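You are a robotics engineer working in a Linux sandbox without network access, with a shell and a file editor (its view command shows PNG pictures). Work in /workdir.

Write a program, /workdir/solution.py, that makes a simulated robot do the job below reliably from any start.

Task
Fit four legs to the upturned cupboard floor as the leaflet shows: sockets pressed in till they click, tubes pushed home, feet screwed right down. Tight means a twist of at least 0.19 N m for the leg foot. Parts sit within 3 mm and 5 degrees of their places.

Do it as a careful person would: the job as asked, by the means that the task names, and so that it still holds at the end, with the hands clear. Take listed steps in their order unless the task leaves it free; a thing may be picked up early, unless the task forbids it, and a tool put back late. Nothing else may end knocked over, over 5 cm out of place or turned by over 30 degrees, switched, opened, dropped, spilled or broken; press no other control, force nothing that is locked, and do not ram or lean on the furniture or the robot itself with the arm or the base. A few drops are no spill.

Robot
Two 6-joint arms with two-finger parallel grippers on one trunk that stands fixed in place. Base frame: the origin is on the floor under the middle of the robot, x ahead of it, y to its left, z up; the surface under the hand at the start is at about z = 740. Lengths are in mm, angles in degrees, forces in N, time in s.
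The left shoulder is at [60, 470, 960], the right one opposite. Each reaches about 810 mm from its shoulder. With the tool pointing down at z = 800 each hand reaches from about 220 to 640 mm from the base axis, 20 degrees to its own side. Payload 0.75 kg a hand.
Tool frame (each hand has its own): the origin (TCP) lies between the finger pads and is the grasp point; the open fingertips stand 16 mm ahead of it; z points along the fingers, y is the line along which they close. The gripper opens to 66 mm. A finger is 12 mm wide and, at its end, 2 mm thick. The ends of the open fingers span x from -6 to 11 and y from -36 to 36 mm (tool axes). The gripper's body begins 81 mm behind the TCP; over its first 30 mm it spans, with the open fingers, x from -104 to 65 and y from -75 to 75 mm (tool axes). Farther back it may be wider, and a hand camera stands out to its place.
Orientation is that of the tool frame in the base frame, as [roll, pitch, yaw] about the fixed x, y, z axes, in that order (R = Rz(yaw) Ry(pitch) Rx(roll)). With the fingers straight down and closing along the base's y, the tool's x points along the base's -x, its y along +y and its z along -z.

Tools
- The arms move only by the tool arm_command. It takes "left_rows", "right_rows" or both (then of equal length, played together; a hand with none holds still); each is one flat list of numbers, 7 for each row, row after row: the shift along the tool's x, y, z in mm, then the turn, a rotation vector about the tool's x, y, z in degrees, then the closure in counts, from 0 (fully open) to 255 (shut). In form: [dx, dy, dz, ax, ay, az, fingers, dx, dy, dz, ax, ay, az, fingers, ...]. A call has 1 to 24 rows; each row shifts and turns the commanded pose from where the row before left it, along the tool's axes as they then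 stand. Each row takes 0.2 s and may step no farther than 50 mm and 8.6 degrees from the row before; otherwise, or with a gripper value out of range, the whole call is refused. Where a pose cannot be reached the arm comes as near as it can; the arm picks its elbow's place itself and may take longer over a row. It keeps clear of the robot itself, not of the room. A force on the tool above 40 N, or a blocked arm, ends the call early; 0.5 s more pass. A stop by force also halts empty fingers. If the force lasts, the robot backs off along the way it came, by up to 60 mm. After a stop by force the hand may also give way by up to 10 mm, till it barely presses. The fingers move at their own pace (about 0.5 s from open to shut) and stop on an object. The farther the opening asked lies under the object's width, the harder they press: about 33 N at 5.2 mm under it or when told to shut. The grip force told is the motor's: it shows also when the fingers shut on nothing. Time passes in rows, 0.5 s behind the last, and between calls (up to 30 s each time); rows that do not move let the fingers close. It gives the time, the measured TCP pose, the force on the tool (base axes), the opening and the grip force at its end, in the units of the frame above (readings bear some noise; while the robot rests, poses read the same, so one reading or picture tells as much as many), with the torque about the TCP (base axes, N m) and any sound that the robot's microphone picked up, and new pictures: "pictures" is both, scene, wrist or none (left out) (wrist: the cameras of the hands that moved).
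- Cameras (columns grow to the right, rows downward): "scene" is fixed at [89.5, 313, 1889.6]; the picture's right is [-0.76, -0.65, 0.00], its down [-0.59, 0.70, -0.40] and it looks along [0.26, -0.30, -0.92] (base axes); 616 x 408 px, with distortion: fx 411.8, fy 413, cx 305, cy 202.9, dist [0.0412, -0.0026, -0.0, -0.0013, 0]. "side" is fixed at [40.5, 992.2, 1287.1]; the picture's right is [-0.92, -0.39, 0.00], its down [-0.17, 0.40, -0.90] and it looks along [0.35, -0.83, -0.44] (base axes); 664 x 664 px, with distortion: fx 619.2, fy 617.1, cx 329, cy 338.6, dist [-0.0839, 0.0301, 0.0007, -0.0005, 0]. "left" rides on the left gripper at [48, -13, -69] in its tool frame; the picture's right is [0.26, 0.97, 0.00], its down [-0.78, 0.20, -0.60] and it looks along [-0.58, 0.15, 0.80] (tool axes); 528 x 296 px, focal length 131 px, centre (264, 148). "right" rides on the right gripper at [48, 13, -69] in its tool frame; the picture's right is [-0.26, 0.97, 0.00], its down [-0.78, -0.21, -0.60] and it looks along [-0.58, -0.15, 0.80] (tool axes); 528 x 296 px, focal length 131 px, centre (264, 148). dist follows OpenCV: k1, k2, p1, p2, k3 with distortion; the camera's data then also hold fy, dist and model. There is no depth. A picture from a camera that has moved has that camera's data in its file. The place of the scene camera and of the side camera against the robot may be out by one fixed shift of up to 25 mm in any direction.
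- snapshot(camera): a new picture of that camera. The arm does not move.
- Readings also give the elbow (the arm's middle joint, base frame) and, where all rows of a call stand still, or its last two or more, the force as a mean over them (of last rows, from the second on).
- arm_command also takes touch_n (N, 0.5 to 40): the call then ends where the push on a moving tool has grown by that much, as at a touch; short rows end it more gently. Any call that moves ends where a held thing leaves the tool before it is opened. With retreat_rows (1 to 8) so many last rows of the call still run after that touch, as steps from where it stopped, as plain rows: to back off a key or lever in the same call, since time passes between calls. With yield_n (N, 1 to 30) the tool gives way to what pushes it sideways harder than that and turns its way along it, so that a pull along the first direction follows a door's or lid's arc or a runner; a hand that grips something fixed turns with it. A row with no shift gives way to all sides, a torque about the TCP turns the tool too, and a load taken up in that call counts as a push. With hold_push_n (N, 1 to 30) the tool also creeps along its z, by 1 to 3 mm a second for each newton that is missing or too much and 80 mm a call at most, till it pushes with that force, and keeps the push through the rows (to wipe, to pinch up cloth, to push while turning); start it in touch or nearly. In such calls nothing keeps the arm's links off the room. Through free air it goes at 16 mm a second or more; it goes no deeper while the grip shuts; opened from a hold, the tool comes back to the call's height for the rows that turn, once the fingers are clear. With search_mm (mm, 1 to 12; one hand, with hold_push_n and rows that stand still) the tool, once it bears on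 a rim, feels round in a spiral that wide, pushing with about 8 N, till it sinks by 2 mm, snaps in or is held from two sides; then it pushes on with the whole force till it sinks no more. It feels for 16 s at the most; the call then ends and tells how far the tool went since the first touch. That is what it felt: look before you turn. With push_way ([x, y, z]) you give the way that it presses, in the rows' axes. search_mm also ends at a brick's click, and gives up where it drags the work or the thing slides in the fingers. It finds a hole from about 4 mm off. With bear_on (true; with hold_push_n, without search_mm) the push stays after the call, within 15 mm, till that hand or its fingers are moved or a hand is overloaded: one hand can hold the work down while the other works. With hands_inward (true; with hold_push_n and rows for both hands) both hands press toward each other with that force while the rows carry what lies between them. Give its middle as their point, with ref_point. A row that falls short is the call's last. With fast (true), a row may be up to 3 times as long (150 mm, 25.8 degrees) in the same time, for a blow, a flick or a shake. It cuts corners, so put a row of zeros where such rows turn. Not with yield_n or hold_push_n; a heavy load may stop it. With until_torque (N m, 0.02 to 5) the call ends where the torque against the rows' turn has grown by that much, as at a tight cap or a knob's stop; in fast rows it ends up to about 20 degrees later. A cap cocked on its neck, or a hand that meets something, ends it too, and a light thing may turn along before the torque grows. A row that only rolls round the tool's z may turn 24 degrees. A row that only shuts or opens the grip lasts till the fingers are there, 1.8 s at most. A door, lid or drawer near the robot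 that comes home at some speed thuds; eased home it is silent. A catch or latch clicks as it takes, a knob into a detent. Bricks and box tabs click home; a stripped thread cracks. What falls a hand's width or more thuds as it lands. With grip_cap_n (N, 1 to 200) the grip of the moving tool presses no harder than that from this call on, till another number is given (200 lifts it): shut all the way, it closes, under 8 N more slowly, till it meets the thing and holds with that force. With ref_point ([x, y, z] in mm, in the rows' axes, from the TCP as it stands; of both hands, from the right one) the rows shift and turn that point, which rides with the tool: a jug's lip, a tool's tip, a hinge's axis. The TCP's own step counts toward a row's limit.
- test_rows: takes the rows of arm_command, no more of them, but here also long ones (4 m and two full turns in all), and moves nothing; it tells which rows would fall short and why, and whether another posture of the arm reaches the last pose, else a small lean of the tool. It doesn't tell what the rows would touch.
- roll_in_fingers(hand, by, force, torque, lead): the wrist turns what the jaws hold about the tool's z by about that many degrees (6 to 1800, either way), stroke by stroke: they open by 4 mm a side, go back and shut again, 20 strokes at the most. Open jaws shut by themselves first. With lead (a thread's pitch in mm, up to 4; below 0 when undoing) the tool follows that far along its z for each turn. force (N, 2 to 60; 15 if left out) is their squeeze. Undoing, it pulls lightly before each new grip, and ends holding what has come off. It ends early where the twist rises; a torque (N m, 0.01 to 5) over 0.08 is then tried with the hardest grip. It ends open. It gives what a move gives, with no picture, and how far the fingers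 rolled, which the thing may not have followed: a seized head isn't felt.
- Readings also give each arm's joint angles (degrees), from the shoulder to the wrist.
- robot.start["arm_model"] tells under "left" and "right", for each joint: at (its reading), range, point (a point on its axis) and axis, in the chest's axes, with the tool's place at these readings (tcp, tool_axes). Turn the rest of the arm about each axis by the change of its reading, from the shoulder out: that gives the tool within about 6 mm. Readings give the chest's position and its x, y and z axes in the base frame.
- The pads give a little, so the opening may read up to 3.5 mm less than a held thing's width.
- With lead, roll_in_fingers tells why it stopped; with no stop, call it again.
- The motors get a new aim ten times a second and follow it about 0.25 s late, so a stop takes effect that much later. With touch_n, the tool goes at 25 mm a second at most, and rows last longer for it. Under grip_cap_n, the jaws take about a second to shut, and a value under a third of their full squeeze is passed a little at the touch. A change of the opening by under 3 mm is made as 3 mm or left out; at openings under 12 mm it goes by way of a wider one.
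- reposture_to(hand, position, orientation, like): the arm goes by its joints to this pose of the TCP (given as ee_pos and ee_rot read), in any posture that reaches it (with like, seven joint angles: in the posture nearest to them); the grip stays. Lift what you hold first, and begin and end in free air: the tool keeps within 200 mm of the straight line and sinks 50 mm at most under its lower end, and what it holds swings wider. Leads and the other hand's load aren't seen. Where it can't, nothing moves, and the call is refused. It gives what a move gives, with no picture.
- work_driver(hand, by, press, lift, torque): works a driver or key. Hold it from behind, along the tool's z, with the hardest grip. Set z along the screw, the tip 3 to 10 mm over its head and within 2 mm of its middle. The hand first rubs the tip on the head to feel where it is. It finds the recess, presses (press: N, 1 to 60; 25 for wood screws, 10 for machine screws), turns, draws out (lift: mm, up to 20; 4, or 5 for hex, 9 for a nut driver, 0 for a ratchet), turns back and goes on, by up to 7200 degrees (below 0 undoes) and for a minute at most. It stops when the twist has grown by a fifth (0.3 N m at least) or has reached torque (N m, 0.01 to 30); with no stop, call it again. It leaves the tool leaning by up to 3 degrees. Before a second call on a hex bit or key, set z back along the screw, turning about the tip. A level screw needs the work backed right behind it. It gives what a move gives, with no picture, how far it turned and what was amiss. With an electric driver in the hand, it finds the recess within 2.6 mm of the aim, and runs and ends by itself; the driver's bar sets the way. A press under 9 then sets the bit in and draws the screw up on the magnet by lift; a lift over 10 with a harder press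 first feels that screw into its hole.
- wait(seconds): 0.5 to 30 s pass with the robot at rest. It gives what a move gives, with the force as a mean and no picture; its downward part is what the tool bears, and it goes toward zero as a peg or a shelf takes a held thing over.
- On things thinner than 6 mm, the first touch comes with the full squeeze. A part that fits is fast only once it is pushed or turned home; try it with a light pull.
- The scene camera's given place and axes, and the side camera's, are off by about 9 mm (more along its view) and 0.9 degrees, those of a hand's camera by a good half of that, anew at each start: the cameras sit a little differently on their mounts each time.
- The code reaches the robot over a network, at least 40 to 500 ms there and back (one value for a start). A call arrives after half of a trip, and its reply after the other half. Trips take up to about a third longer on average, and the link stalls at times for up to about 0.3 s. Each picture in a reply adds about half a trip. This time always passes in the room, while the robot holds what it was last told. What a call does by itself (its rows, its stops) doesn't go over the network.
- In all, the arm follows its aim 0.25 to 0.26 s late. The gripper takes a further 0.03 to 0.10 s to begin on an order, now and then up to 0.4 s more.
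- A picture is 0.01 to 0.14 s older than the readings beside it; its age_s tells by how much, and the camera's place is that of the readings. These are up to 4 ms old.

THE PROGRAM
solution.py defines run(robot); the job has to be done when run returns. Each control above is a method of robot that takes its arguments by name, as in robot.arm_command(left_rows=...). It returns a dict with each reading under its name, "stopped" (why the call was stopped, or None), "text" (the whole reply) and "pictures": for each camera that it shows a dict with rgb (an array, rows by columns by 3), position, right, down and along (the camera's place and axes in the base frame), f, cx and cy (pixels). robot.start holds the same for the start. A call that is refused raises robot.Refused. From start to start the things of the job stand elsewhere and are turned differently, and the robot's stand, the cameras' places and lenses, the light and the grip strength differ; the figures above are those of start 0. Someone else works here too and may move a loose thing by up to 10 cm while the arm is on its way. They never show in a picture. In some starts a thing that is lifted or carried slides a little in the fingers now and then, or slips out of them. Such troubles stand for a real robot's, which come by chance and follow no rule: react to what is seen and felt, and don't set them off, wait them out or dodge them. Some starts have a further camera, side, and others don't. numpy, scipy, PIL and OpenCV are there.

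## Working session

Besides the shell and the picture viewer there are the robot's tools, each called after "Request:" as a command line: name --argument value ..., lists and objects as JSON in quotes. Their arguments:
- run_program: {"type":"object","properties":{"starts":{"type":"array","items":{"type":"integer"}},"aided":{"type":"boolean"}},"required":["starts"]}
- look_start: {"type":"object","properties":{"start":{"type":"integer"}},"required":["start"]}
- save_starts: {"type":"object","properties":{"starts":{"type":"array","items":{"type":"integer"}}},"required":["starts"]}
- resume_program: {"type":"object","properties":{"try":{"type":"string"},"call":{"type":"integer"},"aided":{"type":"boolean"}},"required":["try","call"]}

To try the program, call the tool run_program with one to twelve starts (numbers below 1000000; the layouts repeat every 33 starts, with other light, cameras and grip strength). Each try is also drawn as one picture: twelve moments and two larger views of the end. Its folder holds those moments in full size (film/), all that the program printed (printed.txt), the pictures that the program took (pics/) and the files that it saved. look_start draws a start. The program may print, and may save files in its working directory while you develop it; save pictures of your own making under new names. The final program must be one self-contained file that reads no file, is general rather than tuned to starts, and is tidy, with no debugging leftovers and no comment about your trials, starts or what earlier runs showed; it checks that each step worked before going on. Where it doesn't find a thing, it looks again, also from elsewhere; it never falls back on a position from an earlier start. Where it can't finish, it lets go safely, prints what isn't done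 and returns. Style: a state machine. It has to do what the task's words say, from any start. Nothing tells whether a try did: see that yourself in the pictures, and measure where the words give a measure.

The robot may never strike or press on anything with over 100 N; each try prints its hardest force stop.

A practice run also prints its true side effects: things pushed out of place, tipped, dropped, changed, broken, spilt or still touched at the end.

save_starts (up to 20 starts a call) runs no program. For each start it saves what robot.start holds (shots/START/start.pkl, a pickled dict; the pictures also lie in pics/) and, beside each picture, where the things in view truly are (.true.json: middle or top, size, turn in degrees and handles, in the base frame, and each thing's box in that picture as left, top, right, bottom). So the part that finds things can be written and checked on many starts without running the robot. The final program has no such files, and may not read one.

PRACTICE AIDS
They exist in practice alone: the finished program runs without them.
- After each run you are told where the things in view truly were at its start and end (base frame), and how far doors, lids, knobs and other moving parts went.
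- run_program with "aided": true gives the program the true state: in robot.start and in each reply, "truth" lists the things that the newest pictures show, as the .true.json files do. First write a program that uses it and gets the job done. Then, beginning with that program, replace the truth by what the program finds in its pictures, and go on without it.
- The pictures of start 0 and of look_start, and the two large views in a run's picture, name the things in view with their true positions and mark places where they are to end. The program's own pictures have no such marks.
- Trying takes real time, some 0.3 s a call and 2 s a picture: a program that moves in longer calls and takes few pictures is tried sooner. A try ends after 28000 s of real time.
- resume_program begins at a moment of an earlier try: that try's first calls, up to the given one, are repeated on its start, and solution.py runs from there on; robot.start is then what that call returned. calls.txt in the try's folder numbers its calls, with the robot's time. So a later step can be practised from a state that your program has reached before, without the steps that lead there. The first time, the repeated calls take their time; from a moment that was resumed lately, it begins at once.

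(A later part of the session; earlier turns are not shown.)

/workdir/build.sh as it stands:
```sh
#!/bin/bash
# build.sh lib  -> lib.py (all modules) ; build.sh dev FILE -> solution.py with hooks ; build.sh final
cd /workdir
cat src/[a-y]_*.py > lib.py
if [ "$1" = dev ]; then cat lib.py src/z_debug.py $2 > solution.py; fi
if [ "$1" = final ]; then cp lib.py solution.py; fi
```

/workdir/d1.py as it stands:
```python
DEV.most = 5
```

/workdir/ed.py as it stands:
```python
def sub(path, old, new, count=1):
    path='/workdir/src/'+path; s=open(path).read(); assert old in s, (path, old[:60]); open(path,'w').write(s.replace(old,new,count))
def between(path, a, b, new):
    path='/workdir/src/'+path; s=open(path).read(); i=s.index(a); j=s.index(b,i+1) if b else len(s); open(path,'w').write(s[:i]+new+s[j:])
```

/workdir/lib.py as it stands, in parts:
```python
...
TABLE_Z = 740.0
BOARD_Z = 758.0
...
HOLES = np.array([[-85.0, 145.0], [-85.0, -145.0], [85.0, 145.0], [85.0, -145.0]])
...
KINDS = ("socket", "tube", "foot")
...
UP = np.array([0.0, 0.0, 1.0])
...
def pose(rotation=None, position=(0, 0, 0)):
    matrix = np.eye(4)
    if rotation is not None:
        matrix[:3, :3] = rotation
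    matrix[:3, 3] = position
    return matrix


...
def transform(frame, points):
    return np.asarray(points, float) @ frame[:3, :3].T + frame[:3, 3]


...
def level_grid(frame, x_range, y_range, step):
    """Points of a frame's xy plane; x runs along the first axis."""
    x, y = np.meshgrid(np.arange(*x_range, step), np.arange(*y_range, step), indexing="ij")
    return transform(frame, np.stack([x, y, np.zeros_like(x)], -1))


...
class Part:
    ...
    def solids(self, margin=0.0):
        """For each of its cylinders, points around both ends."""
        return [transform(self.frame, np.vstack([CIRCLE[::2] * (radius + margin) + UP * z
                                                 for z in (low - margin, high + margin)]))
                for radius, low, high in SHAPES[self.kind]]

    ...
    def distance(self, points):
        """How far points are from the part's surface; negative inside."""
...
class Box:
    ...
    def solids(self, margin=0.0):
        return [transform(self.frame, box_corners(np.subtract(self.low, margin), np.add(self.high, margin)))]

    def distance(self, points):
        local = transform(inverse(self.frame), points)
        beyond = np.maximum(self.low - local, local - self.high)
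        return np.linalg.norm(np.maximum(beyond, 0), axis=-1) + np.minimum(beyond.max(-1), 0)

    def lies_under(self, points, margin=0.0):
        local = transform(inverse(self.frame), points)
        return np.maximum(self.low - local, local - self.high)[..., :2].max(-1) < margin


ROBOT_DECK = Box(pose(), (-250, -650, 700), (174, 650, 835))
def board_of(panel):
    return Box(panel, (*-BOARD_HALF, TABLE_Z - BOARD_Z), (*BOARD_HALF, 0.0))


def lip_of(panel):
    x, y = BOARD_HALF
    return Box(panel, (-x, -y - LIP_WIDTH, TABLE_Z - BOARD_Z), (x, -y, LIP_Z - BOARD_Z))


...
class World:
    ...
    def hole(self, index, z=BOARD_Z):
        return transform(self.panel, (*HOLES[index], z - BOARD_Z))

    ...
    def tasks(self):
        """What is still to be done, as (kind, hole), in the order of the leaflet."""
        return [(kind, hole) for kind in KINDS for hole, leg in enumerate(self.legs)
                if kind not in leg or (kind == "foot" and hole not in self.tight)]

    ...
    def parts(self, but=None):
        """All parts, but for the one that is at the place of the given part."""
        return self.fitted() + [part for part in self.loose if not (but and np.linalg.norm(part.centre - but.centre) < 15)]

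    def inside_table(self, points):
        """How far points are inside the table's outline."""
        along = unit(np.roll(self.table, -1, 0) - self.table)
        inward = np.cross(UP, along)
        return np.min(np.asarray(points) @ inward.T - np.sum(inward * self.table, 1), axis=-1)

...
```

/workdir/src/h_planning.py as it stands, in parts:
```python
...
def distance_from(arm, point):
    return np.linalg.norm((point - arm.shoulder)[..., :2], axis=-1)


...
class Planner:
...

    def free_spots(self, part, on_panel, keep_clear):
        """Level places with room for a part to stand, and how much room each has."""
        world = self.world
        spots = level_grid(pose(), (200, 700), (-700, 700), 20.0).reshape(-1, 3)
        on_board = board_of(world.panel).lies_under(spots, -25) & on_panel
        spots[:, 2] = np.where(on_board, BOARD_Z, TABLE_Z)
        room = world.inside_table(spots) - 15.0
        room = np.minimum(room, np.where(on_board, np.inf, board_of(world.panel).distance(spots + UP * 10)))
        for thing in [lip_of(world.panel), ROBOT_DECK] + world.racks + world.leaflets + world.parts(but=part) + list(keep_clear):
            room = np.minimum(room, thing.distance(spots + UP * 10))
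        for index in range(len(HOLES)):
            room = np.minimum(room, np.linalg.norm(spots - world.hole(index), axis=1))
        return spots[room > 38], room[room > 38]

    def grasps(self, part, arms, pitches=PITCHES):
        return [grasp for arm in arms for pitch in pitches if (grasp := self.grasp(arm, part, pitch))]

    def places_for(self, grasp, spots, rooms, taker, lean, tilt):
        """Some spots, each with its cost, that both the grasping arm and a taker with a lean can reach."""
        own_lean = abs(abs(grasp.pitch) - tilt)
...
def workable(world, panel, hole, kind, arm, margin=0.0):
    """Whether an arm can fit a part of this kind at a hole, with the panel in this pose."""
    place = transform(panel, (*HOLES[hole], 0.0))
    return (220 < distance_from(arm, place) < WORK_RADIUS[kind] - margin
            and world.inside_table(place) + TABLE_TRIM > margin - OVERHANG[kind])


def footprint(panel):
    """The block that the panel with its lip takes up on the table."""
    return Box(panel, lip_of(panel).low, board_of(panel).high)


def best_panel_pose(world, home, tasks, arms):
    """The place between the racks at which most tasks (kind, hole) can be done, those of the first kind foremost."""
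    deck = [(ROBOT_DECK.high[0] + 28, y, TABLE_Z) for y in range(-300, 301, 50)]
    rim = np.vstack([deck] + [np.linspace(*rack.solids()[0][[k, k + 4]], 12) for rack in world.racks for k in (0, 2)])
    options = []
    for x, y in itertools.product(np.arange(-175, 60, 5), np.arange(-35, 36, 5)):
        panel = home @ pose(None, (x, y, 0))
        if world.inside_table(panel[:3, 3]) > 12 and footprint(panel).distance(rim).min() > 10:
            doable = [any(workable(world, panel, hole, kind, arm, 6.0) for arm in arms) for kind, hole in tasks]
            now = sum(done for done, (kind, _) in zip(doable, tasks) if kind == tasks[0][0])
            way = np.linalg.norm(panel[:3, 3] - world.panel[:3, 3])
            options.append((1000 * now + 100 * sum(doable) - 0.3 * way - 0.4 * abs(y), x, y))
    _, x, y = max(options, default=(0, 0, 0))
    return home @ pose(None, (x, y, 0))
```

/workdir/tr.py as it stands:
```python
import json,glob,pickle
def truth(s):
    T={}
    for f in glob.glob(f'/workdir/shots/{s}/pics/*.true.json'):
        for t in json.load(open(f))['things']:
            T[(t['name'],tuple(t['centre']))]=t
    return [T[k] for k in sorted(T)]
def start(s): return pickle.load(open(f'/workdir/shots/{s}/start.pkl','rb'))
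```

```bash
cd /workdir && python3 - <<'E'
from ed import *
between('h_planning.py','def best_panel_pose(',None,'''def merit(world, panel, tasks, arms):
    """Counts the tasks that can be done on a panel in this pose: the next kind foremost, handovers least."""
    total = 0
    for kind in KINDS:
        able = np.array([[workable(world, panel, hole, kind, arm, 6.0) for arm in arms] for k, hole in tasks if k == kind])
        if len(able):
            near = [sum(part.kind == kind and distance_from(arm, part.centre) < 730 for part in world.loose) for arm in arms]
            doable = able.any(1).sum()
            total += (110 if kind == tasks[0][0] else 10) * doable + min(doable, np.minimum(able.sum(0), near).sum())
    return total


def best_panel_pose(world, home, tasks, arms):
    """The place between the racks at which the panel serves the tasks (kind, hole) best."""
    deck = [(ROBOT_DECK.high[0] + 28, y, TABLE_Z) for y in range(-300, 301, 50)]
    rim = np.vstack([deck] + [np.linspace(*rack.solids()[0][[k, k + 4]], 12) for rack in world.racks for k in (0, 2)])
    options = []
    for x, y in itertools.product(np.arange(-175, 60, 5), np.arange(-35, 36, 5)):
        panel = home @ pose(None, (x, y, 0))
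        if world.inside_table(panel[:3, 3]) > 12 and footprint(panel).distance(rim).min() > 10:
            way = np.abs(panel[:3, 3] - world.panel[:3, 3])
            options.append((merit(world, panel, tasks, arms) - 0.02 * way[0] - 0.04 * (way[1] + abs(y)), x, y))
    _, x, y = max(options, default=(0, 0, 0))
    return home @ pose(None, (x, y, 0))
''')
sub('h_planning.py','''        return spots[room > 38], room[room > 38]
''','''        return spots[room > 38], room[room > 38]
''')
between('h_planning.py','    def free_spots(','    def grasps(','''    def free_spots(self, part, on_panel, keep_clear):
        """Level places with room for a part to stand, and how much room each has; a foot may stand on a rack."""
        world = self.world
        spots = level_grid(pose(), (200, 700), (-700, 700), 20.0).reshape(-1, 3)
        on_board = board_of(world.panel).lies_under(spots, -25) & on_panel
        spots[:, 2] = np.where(on_board, BOARD_Z, TABLE_Z)
        room = np.where(on_board, np.inf, board_of(world.panel).distance(spots + UP * 10))
        for rack in world.racks:
            room = np.minimum(room, rack.distance(spots + UP * 10))
        for rack in world.racks if part.kind == "foot" else ():
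            spots = np.vstack([spots, transform(rack.frame, [(x, 0, 0) for x in range(-120, 121, 20)])])
        room = np.minimum(np.r_[room, np.full(len(spots) - len(room), 40.0)], world.inside_table(spots) - 15.0)
        for thing in [lip_of(world.panel), ROBOT_DECK, *world.leaflets, *world.parts(but=part), *keep_clear]:
            room = np.minimum(room, thing.distance(spots + UP * 10))
        for index in range(len(HOLES)):
            room = np.minimum(room, np.linalg.norm(spots - world.hole(index), axis=1))
        return spots[room > 38], room[room > 38]

''')
E
./build.sh lib; OMP_NUM_THREADS=1 python3 sim.py
```

```text
 0 [460  70] n12 6s slideL[-90, 0](l30 s42 y-10 r0) Ls2 Ls0 Ls> Rs3 Ls(38)> Rs1 Rt3 Rt1 Rt> Lt2 Rt(30)> Lt0 Lf2 Rf3 Lf0 Rf1 slideL[0, 0](l6 s22 y-13 r0) OK
 1 [460  70] n12 6s slideL[-90, 0](l30 s42 y-10 r0) Ls2 Ls0 Ls> Rs3 Ls(30)> Rs1 Rt3 Rt1 Rt> Lt2 Rt(38)> Lt0 Rf3 Lf2 Lf0 Rf(15)> Rf1 slideR[0, 0](l6 s22 y-22 r0) OK
 2 [460  70] n12 6s slideL[-90, 0](l30 s42 y-10 r0) Ls2 Ls0 Ls> Rs3 Ls> Rs1 Rt1 Rt3 Rt> Lt2 Rt(38)> Lt0 Lf2 Rf3 Rf1 Lf(30)> Lf0 slideL[0, 0](l6 s22 y-22 r0) OK
 3 [460  70] n12 6s slideL[-90, 0](l30 s42 y-10 r0) Ls2 Ls0 Ls(15)> Rs3 Ls(30)> Rs1 Rt1 Rt3 Rt> Lt2 Rt(45)> Lt0 Lf2 Rf1 Lf0 Rf(30)> Rf3 slideL[0, 0](l6 s22 y-13 r0) OK
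 4 [460  70] n12 7s Ls(15)> slideL[-90, 0](l30 s42 y-10 r0) Ls2 Ls0 Ls> Rs3 Ls(15)> Rs1 Rt3 Rt1 Rt> Lt2 Rt(30)> Lt0 Rf3 Lf2 Rf1 Lf0 slideL[0, 0](l6 s22 y-22 r0) OK
 5 [510  70] n12 7s slideL[-106, -26](l36 s53 y37 r1) Ls2 Ls0 Ls(15)> Rs3 Ls(45)> Rs1 Rt3 Rt1 Rt(15)> Lt2 Rt(30)> Lt0 Lf2 Rf1 Lf0 slideL[-115, -25](l36 s46 y-68 r1) Rf3 slideR[0, 0](l0 s20 y-42 r0) OK
 6 [460  70] n12 5s slideL[-90, 0](l30 s42 y-10 r0) Ls2 Ls0 Ls> Rs3 Ls(-15)> Rs1 Rt3 Rt1 Rt> Lt2 Rt(15)> Lt0 Rf3 Lf2 Lf0 Rf1 slideR[0, 0](l6 s22 y-16 r0) OK
 7 [460  70] n12 4s slideL[-90, 0](l30 s42 y-10 r0) Ls2 Ls0 Ls(-30)> Rs3 Ls> Rs1 Rt3 Rt1 Rt(15)> Lt2 Rt(30)> Lt0 Lf2 Rf3 Lf0 Rf1 slideR[0, 0](l6 s22 y-22 r0) OK
 8 [460 -30] n12 8s Rt> Rt> slideR[-55, 0](l30 s42 y-25 r0) Ls2 Ls0 Ls(-30)> Rs1 Ls(30)> Rs3 Rt3 Rt1 Rt> Lt0 Rt(15)> Lt2 Rf1 Lf0 Rf(30)> Rf3 Lf(30)> Lf2 slideR[0, 0](l0 s16 y-13 r0) OK
 9 [510  20] n12 6s slideL[-40, 0](l42 s59 y64 r3) slideR[-94, 0](l36 s53 y-75 r0) Ls0 Ls2 Ls(30)> Rs3 Ls(30)> Rs1 Rt1 Rt3 Rt(15)> Lt2 Rt(38)> Lt0 Lf0 Lf2 Rf3 Rf1 slideR[0, 0](l0 s17 y-23 r0) OK
10 [460 170] n12 9s slideL[-105, 26](l24 s42 y-47 r0) Ls2 Ls0 Ls1 Ls(30)> Ls3 Rt1 Lt(30)> Lt3 Lt(38)> Lt2 Rt(38)> Lt0 Lf2 Rf1 Lf0 Rf> Lf(30)> Lf3 slideL[0, 1](l24 s45 y13 r0) OK
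11 [460  20] n12 5s slideL[-45, 0](l36 s47 y9 r1) Ls0 Ls2 Ls> Rs1 Ls(38)> Rs3 Rt3 Rt1 Rt> Lt0 Rt(30)> Lt2 Lf2 Rf3 Rf1 Lf0 slideL[1, 0](l0 s17 y11 r0) OK
12 [460  20] n12 5s slideL[-45, 0](l36 s47 y9 r1) Ls2 Ls0 Ls(-30)> Rs1 Ls(15)> Rs3 Rt1 Rt3 Rt> Lt0 Rt(30)> Lt2 Rf3 Lf0 Lf2 Rf1 slideR[1, 0](l0 s17 y10 r0) OK
13 [460  70] n12 6s slideL[-90, 0](l30 s42 y-10 r0) Ls2 Ls0 Ls(-15)> Rs3 Ls> Rs1 Rt1 Rt3 Rt> Lt2 Rt(38)> Lt0 Rf3 Lf2 Rf1 Lf(45)> Lf0 slideL[0, 0](l6 s22 y-16 r0) OK
14 [460  70] n12 5s slideL[-90, 0](l30 s42 y-10 r0) Ls2 Ls0 Ls(15)> Rs3 Ls(15)> Rs1 Rt3 Rt1 Rt> Lt2 Rt(38)> Lt0 Rf3 Lf2 Rf1 Lf0 slideL[0, 0](l6 s22 y-13 r0) OK
15 [410 170] n12 9s slideL[-65, 16](l12 s32 y-48 r0) Ls2 Ls0 Ls1 Ls3 Rt1 Rt(-15)> Lt3 Rt(15)> Lt0 Rt(30)> Lt2 slideL[-65, 25](l6 s27 y-233 r0) Lf2 Lf0 Rf1 Rf(38)> Lf(38)> Lf3 slideL[0, 9](l30 s51 y10 r0) OK
16 [460  20] n12 6s slideL[-45, 0](l36 s47 y9 r1) Ls2 Ls0 Ls(-30)> Rs1 Ls(15)> Rs3 Rt3 Rt1 Rt> Lt0 Rt> Lt2 Lf2 Rf3 Lf0 Rf(30)> Rf1 slideR[1, 0](l0 s17 y10 r0) OK
17 [460  70] n12 5s slideL[-90, 0](l30 s42 y-10 r0) Ls2 Ls0 Ls> Rs3 Ls(30)> Rs1 Rt3 Rt1 Rt> Lt2 Rt(38)> Lt0 Lf2 Rf3 Rf1 Lf0 slideL[0, 0](l6 s22 y-22 r0) OK
18 [410  20] n12 5s Ls0 Ls2 Ls> Rs1 Ls(-15)> Rs3 Rt1 Rt3 Rt> Lt0 Rt(15)> Lt2 Lf2 Rf1 Lf0 Rf3 OK
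19 [460 120] n12 7s slideL[-105, -26](l24 s42 y17 r0) Ls2 Ls0 Ls1 Ls(30)> Rs3 Rt1 Rt3 Rt> Lt2 Rt(38)> Lt0 Rf1 Lf2 Rf3 Lf0 slideL[1, -1](l24 s40 y-25 r-4) OK
20 [410  70] n12 6s slideL[-40, 0](l24 s42 y-16 r0) Ls2 Ls0 Ls> Rs1 Ls(-15)> Rs3 Rt3 Rt1 Rt(-15)> Lt0 Rt(15)> Lt2 Lf2 Rf3 Rf1 Lf0 slideL[0, 0](l6 s22 y-22 r0) OK
21 [460  70] n12 7s Rt> slideL[-90, 0](l30 s42 y-10 r0) Ls2 Ls0 Ls> Rs3 Ls> Rs1 Rt3 Rt1 Rt> Lt2 Rt(30)> Lt0 Rf1 Lf2 Rf3 Lf0 slideL[0, 0](l6 s22 y-7 r0) OK
22 [460  70] n12 8s Rt> slideL[-90, 0](l30 s42 y-10 r0) Ls2 Ls0 Ls(-30)> Rs3 Ls> Rs1 Rt3 Rt1 Rt> Lt2 Rt(30)> Lt0 Lf2 Rf3 Rf1 Lf0 slideL[0, 0](l6 s22 y-22 r0) OK
23 [460  70] n12 7s Rt> slideL[-90, 0](l30 s42 y-10 r0) Ls2 Ls0 Ls> Rs3 Ls(15)> Rs1 Rt3 Rt1 Rt> Lt2 Rt> Lt0 Lf2 Lf0 Rf3 Rf(45)> Rf1 slideR[0, 0](l6 s22 y-16 r0) OK
24 [460 -30] n12 6s Rt> slideR[-55, 0](l30 s42 y-25 r0) Ls2 Ls0 Ls> Rs1 Ls(50)> Rs3 Rt3 Rt1 Rt> Lt0 Rt> Lt2 Lf2 Rf3 Lf0 Rf1 slideR[0, 0](l0 s16 y-13 r0) OK
25 [410  20] n12 4s Ls0 Ls2 Ls> Rs1 Ls(15)> Rs3!90 Rt1 Rt3 Rt> Lt0 Rt(45)> Lt2 Rf3 Rf1 Lf2 Lf0 OK
26 [510 170] n12 21s Ls2 Ls0 Ls(-30)> Ls1 Rt> slideL[-165, 25](l36 s52 y-36 r0) Ls(30)> Ls3 Rt(-45)> Lt3 slideL[-105, 11](l30 s51 y20 r0) Rt1 Rt(15)> Lt0 Rt(30)> Lt2 Lf2 Lf0 Rf> Lf(30)> Lf1 slideL[-165, 25](l12 s32 y-54 r0) Rf(38)> Lf(38)> Lf3 slideL[0, 0](l30 s51 y0 r1) OK
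27 [460  70] n12 7s Rt> slideL[-90, 0](l30 s42 y-10 r0) Ls2 Ls0 Ls> Rs3 Ls(38)> Rs1 Rt3 Rt1 Rt> Lt2 Rt(30)> Lt0 Rf3 Lf2 Lf(15)> Lf0 Rf(30)> Rf1 slideR[0, 0](l6 s22 y-16 r0) OK
28 [410  20] n12 5s Ls0 Ls2 Ls> Rs1 Ls> Rs3!119 Rt3 Rt1 Rt> Lt0 Rt(30)> Lt2 Rf3 Lf2 Rf1 Lf0 OK
29 [460 -30] n12 6s Rt> slideR[-55, 0](l30 s42 y-25 r0) Ls2 Ls0 Ls(15)> Rs1 Ls(30)> Rs3 Rt3 Rt1 Rt> Lt0 Rt(15)> Lt2 Lf2 Rf3 Lf0 Rf(30)> Rf1 slideR[0, 0](l0 s16 y-13 r0) OK
30 [510  70] n12 6s Rt> slideL[-106, -26](l36 s53 y37 r1) Ls2 Ls0 Ls(-15)> Rs3 Ls(30)> Rs1 Rt3 Rt1 Rt(-15)> Lt2 Rt(38)> Lt0 Rf1 Lf2 Lf0 slideL[-115, -25](l36 s46 y-68 r1) Rf3 slideR[0, 0](l0 s20 y-42 r0) OK
31 [460  20] n12 6s Rt> slideR[-45, 0](l36 s47 y-45 r-1) Ls0 Ls2 Ls> Rs1 Ls(30)> Rs3 Rt3 Rt1 Rt> Lt0 Rt> Lt2 Rf3 Lf0 Lf2 Rf1 slideR[0, 0](l0 s22 y-38 r0) OK
32 [460  70] n12 7s Rt> slideL[-90, 0](l30 s42 y-10 r0) Ls0 Ls2 Ls(-30)> Rs3 Ls(15)> Rs1 Rt3 Rt1 Rt> Lt2 Rt(30)> Lt0 Lf2 Rf3 Rf1 Lf0 slideL[0, 0](l6 s22 y-7 r0) OK
```

```bash
cd /workdir && echo 'DEV.most = 3' > d1.py && ./build.sh dev d1.py
```

```text
(no output)
```

Request:
run_program --starts '[0,9,13,18,19,8]' --aided true

```text
start 0: the program ran to its end; ended at 1300 s after 710 calls; force stops 0; side effects: none; picture: runs/029_start0/film.png
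truly, at the start (base frame, mm): leg tube middle [370.0, -288.0, 800.0], turned -32.0 degrees; leg tube middle [438.0, -185.0, 800.0], turned 93.0 degrees; leg tube middle [513.0, -230.0, 800.0], turned -90.0 degrees; leg tube middle [687.0, -216.0, 800.0], turned 116.0 degrees; leg socket middle [337.0, 345.0, 763.0], turned -90.0 degrees; leg foot middle [551.0, 469.0, 760.0], turned -7.0 degrees; leg socket middle [425.0, 345.0, 763.0], turned -90.0 degrees; leg foot middle [520.0, 565.0, 760.0], turned -49.0 degrees; leg socket middle [513.0, 345.0, 763.0], turned -90.0 degrees; leg foot middle [315.0, -378.0, 760.0], turned 99.0 degrees; leg socket middle [758.0, 349.0, 760.0], turned 98.0 degrees; leg foot middle [531.0, -339.0, 760.0], turned -80.0 degrees; cupboard floor panel middle [460.0, 59.0, 758.0], turned -90.0 degrees
truly, at the end (base frame, mm): leg tube middle [282.0, -79.0, 823.0], turned -2.0 degrees; leg tube middle [541.0, -65.0, 777.0], turned 102.0 degrees; leg tube middle [450.0, 214.0, 823.0], turned -109.0 degrees; leg tube middle [279.0, 212.0, 823.0], turned 166.0 degrees; leg socket middle [280.0, 212.0, 765.0], turned -105.0 degrees; leg foot middle [551.0, 469.0, 760.0], turned -7.0 degrees; leg socket middle [450.0, 213.0, 765.0], turned -179.0 degrees; leg foot middle [520.0, 565.0, 760.0], turned -49.0 degrees; leg socket middle [483.0, -80.0, 785.0], turned 102.0 degrees; leg foot middle [315.0, -378.0, 760.0], turned 99.0 degrees; leg socket middle [283.0, -78.0, 766.0], turned 102.0 degrees; leg foot middle [594.0, -51.0, 770.0], turned -86.0 degrees; cupboard floor panel middle [366.0, 57.0, 758.0], turned -89.0 degrees; leaflet middle [800.0, 78.0, 873.0], turned -82.0 degrees
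t1207 #660 SCREW: the fingers did not close on the foot as they should
t1237 #676 SCREW: the foot is not on its tube
t1270 #694 SCREW: the foot is not on its tube
t1300 #710 SCREW: the foot is not on its tube
end t1300 calls 710 legs [2, 2, 2, 3]

start 9: the program ran to its end; ended at 1242 s after 576 calls; force stops 3, the hardest at 42 N; side effects: leg foot4 is still touched; picture: runs/029_start9/film.png
truly, at the start (base frame, mm): leg tube middle [343.0, -243.0, 800.0], turned 2.0 degrees; leg tube middle [475.0, -280.0, 800.0], turned -90.0 degrees; leg tube middle [574.0, -326.0, 800.0], turned 120.0 degrees; leg tube middle [758.0, -352.0, 800.0], turned 82.0 degrees; leg socket middle [388.0, 356.0, 760.0], turned -126.0 degrees; leg foot middle [391.0, 468.0, 760.0], turned -100.0 degrees; leg socket middle [511.0, 345.0, 761.0], turned -99.0 degrees; leg foot middle [549.0, 479.0, 760.0], turned 153.0 degrees; leg socket middle [607.0, 349.0, 760.0], turned 132.0 degrees; leg foot middle [398.0, -454.0, 760.0], turned 80.0 degrees; leg socket middle [721.0, 309.0, 760.0], turned 45.0 degrees; leg foot middle [618.0, -427.0, 760.0], turned 31.0 degrees; cupboard floor panel middle [510.0, 9.0, 758.0], turned -90.0 degrees
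truly, at the end (base frame, mm): leg tube middle [355.0, -134.0, 823.0], turned 3.0 degrees; leg tube middle [525.0, -134.0, 823.0], turned -170.0 degrees; leg tube middle [354.0, 155.0, 823.0], turned 173.0 degrees; leg tube middle [524.0, 156.0, 823.0], turned 37.0 degrees; leg socket middle [354.0, 155.0, 766.0], turned -125.0 degrees; leg foot middle [391.0, 468.0, 760.0], turned -100.0 degrees; leg socket middle [355.0, -135.0, 766.0], turned 52.0 degrees; leg foot middle [549.0, 479.0, 760.0], turned 153.0 degrees; leg socket middle [524.0, 156.0, 765.0], turned 102.0 degrees; leg foot middle [398.0, -454.0, 760.0], turned 80.0 degrees; leg socket middle [525.0, -134.0, 765.0], turned 52.0 degrees; leg foot middle [524.0, -134.0, 878.0], turned 5.0 degrees; cupboard floor panel middle [440.0, 0.0, 758.0], turned -90.0 degrees; leaflet middle [822.0, 18.0, 873.0], turned -90.0 degrees
t481 #218 PICK: the fingers did not close on the socket as they should
t594 #275 FIT: the socket did not click
t651 #302 FIT: the panel is not where it was
t1241 #576 SCREW: stopped in row 5 (right hand): the force on the tool passed its limit at 40 N (the reading
end t1241 calls 576 legs [2, 2, 2, 3]

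start 13: the program ran to its end; ended at 1212 s after 549 calls; force stops 0; side effects: none; picture: runs/029_start13/film.png
truly, at the start (base frame, mm): leg tube middle [283.0, -228.0, 800.0], turned 2.0 degrees; leg tube middle [425.0, -230.0, 800.0], turned -90.0 degrees; leg tube middle [513.0, -230.0, 800.0], turned -90.0 degrees; leg tube middle [638.0, -108.0, 800.0], turned -168.0 degrees; leg socket middle [317.0, 458.0, 760.0], turned 92.0 degrees; leg foot middle [455.0, 571.0, 760.0], turned 130.0 degrees; leg socket middle [425.0, 345.0, 763.0], turned -90.0 degrees; leg foot middle [765.0, 308.0, 760.0], turned 155.0 degrees; leg socket middle [513.0, 345.0, 763.0], turned -90.0 degrees; leg foot middle [443.0, -405.0, 760.0], turned 106.0 degrees; leg socket middle [540.0, 467.0, 760.0], turned -135.0 degrees; leg foot middle [553.0, -317.0, 760.0], turned 66.0 degrees; cupboard floor panel middle [460.0, 59.0, 758.0], turned -90.0 degrees
truly, at the end (base frame, mm): leg tube middle [282.0, -76.0, 823.0], turned 16.0 degrees; leg tube middle [452.0, -75.0, 823.0], turned 78.0 degrees; leg tube middle [279.0, 214.0, 823.0], turned -61.0 degrees; leg tube middle [450.0, 216.0, 823.0], turned 177.0 degrees; leg socket middle [452.0, -75.0, 765.0], turned -30.0 degrees; leg foot middle [455.0, 571.0, 760.0], turned 130.0 degrees; leg socket middle [279.0, 214.0, 766.0], turned -100.0 degrees; leg foot middle [765.0, 308.0, 760.0], turned 155.0 degrees; leg socket middle [282.0, -76.0, 766.0], turned -136.0 degrees; leg foot middle [282.0, -76.0, 890.0], turned 151.0 degrees; leg socket middle [449.0, 215.0, 766.0], turned 135.0 degrees; leg foot middle [452.0, -75.0, 878.0], turned -97.0 degrees; cupboard floor panel middle [366.0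, 59.0, 758.0], turned -89.0 degrees
t1114 #501 SCREW: the foot is not on its tube
t1147 #517 SCREW: the foot is not on its tube
t1179 #533 SCREW: the foot is not on its tube
t1211 #549 SCREW: the foot is not on its tube
end t1211 calls 549 legs [2, 3, 2, 3]

start 18: the program ran to its end; ended at 306 s after 168 calls; force stops 0; side effects: leg socket2 is still touched; picture: runs/029_start18/film.png
truly, at the start (base frame, mm): leg tube middle [287.0, -280.0, 800.0], turned -90.0 degrees; leg tube middle [375.0, -280.0, 800.0], turned -90.0 degrees; leg tube middle [463.0, -280.0, 800.0], turned -90.0 degrees; leg tube middle [622.0, -234.0, 800.0], turned 29.0 degrees; leg socket middle [287.0, 295.0, 763.0], turned -90.0 degrees; leg foot middle [303.0, 451.0, 760.0], turned 19.0 degrees; leg socket middle [375.0, 295.0, 763.0], turned -90.0 degrees; leg foot middle [549.0, 420.0, 760.0], turned -90.0 degrees; leg socket middle [460.0, 435.0, 760.0], turned 79.0 degrees; leg foot middle [633.0, -330.0, 760.0], turned -92.0 degrees; leg socket middle [594.0, 342.0, 761.0], turned -38.0 degrees; leg foot middle [336.0, -364.0, 760.0], turned -118.0 degrees; cupboard floor panel middle [410.0, 9.0, 758.0], turned -90.0 degrees; leaflet middle [729.0, 39.0, 873.0], turned -99.0 degrees
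truly, at the end (base frame, mm): leg tube middle [287.0, -280.0, 800.0], turned -90.0 degrees; leg tube middle [375.0, -280.0, 800.0], turned -90.0 degrees; leg tube middle [463.0, -280.0, 800.0], turned -90.0 degrees; leg tube middle [622.0, -234.0, 800.0], turned 29.0 degrees; leg socket middle [287.0, 295.0, 763.0], turned -90.0 degrees; leg foot middle [303.0, 451.0, 760.0], turned 19.0 degrees; leg socket middle [351.0, 58.0, 779.0], turned -102.0 degrees; leg foot middle [549.0, 420.0, 760.0], turned -90.0 degrees; leg socket middle [425.0, 513.0, 761.0], turned 75.0 degrees; leg foot middle [633.0, -330.0, 760.0], turned -92.0 degrees; leg socket middle [594.0, 342.0, 761.0], turned -38.0 degrees; leg foot middle [336.0, -364.0, 760.0], turned -118.0 degrees; cupboard floor panel middle [410.0, 9.0, 758.0], turned -90.0 degrees; leaflet middle [729.0, 39.0, 873.0], turned -99.0 degrees
t211 #105 FIT: the panel is not where it was
t248 #128 PICK: the fingers did not close on the socket as they should
t276 #147 PICK: the fingers did not close on the socket as they should
t306 #168 PICK: the fingers did not close on the socket as they should
end t306 calls 168 legs [0, 0, 0, 0]

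start 19: the program ran to its end; ended at 1432 s after 699 calls; force stops 0; side effects: leg foot1 is still touched; picture: runs/029_start19/film.png
truly, at the start (base frame, mm): leg tube middle [337.0, -180.0, 800.0], turned -90.0 degrees; leg tube middle [447.0, -280.0, 800.0], turned 72.0 degrees; leg tube middle [584.0, -278.0, 800.0], turned 173.0 degrees; leg tube middle [716.0, -198.0, 800.0], turned 120.0 degrees; leg socket middle [337.0, 395.0, 763.0], turned -90.0 degrees; leg foot middle [396.0, 488.0, 760.0], turned 169.0 degrees; leg socket middle [425.0, 395.0, 763.0], turned -90.0 degrees; leg foot middle [409.0, 610.0, 760.0], turned 62.0 degrees; leg socket middle [513.0, 395.0, 763.0], turned -90.0 degrees; leg foot middle [337.0, -265.0, 760.0], turned 105.0 degrees; leg socket middle [663.0, 257.0, 760.0], turned 84.0 degrees; leg foot middle [374.0, -388.0, 760.0], turned -141.0 degrees; cupboard floor panel middle [460.0, 109.0, 758.0], turned -90.0 degrees
truly, at the end (base frame, mm): leg tube middle [271.0, -53.0, 823.0], turned 33.0 degrees; leg tube middle [442.0, -51.0, 824.0], turned 146.0 degrees; leg tube middle [440.0, 235.0, 826.0], turned 129.0 degrees; leg tube middle [268.0, 237.0, 823.0], turned 148.0 degrees; leg socket middle [271.0, -53.0, 765.0], turned -62.0 degrees; leg foot middle [442.0, 234.0, 881.0], turned 41.0 degrees; leg socket middle [268.0, 237.0, 765.0], turned -120.0 degrees; leg foot middle [409.0, 610.0, 760.0], turned 62.0 degrees; leg socket middle [438.0, 237.0, 767.0], turned 28.0 degrees; leg foot middle [271.0, -53.0, 878.0], turned -107.0 degrees; leg socket middle [441.0, -51.0, 766.0], turned 88.0 degrees; leg foot middle [374.0, -388.0, 760.0], turned -141.0 degrees; cupboard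 floor panel middle [355.0, 82.0, 758.0], turned -89.0 degrees; leaflet middle [816.0, 140.0, 873.0], turned -92.0 degrees
t1035 #505 SCREW: the fingers did not get down around the foot
t1066 #523 SCREW: the foot is not on its tube
t1145 #562 SCREW: the fingers did not close on the foot as they should
t1431 #699 SCREW: the fingers did not close on the foot as they should
end t1431 calls 699 legs [2, 3, 3, 2]

start 8: the program ran to its end; ended at 1000 s after 550 calls; force stops 0; side effects: leg tube4 is still touched; picture: runs/029_start8/film.png
truly, at the start (base frame, mm): leg tube middle [287.0, -193.0, 800.0], turned 151.0 degrees; leg tube middle [348.0, -277.0, 800.0], turned 66.0 degrees; leg tube middle [520.0, -389.0, 800.0], turned -134.0 degrees; leg tube middle [627.0, -430.0, 800.0], turned 98.0 degrees; leg socket middle [329.0, 294.0, 761.0], turned 34.0 degrees; leg foot middle [344.0, 412.0, 760.0], turned -101.0 degrees; leg socket middle [425.0, 245.0, 763.0], turned -90.0 degrees; leg foot middle [636.0, 139.0, 760.0], turned -94.0 degrees; leg socket middle [513.0, 245.0, 763.0], turned -90.0 degrees; leg foot middle [361.0, -439.0, 760.0], turned 89.0 degrees; leg socket middle [722.0, 293.0, 760.0], turned -113.0 degrees; leg foot middle [693.0, -320.0, 760.0], turned 101.0 degrees; cupboard floor panel middle [460.0, -41.0, 758.0], turned -90.0 degrees
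truly, at the end (base frame, mm): leg tube middle [325.0, 121.0, 823.0], turned 150.0 degrees; leg tube middle [322.0, -169.0, 823.0], turned 81.0 degrees; leg tube middle [492.0, -171.0, 823.0], turned -44.0 degrees; leg tube middle [501.0, 120.0, 846.0], turned 113.0 degrees; leg socket middle [321.0, -169.0, 765.0], turned -91.0 degrees; leg foot middle [344.0, 412.0, 760.0], turned -101.0 degrees; leg socket middle [325.0, 121.0, 765.0], turned -120.0 degrees; leg foot middle [636.0, 139.0, 760.0], turned -94.0 degrees; leg socket middle [495.0, 119.0, 765.0], turned -165.0 degrees; leg foot middle [361.0, -439.0, 760.0], turned 89.0 degrees; leg socket middle [491.0, -171.0, 765.0], turned -129.0 degrees; leg foot middle [693.0, -320.0, 760.0], turned 101.0 degrees; cupboard floor panel middle [408.0, -36.0, 758.0], turned -91.0 degrees; leaflet middle [806.0, -28.0, 873.0], turned -98.0 degrees
t153 #85 SLIDE: a tube is in the panel's way
t612 #329 FIT: the panel is not where it was
t941 #515 FIT: the tube does not go home
t1000 #550 FIT: the tube does not go home
end t1000 calls 550 legs [2, 2, 1, 2]
```

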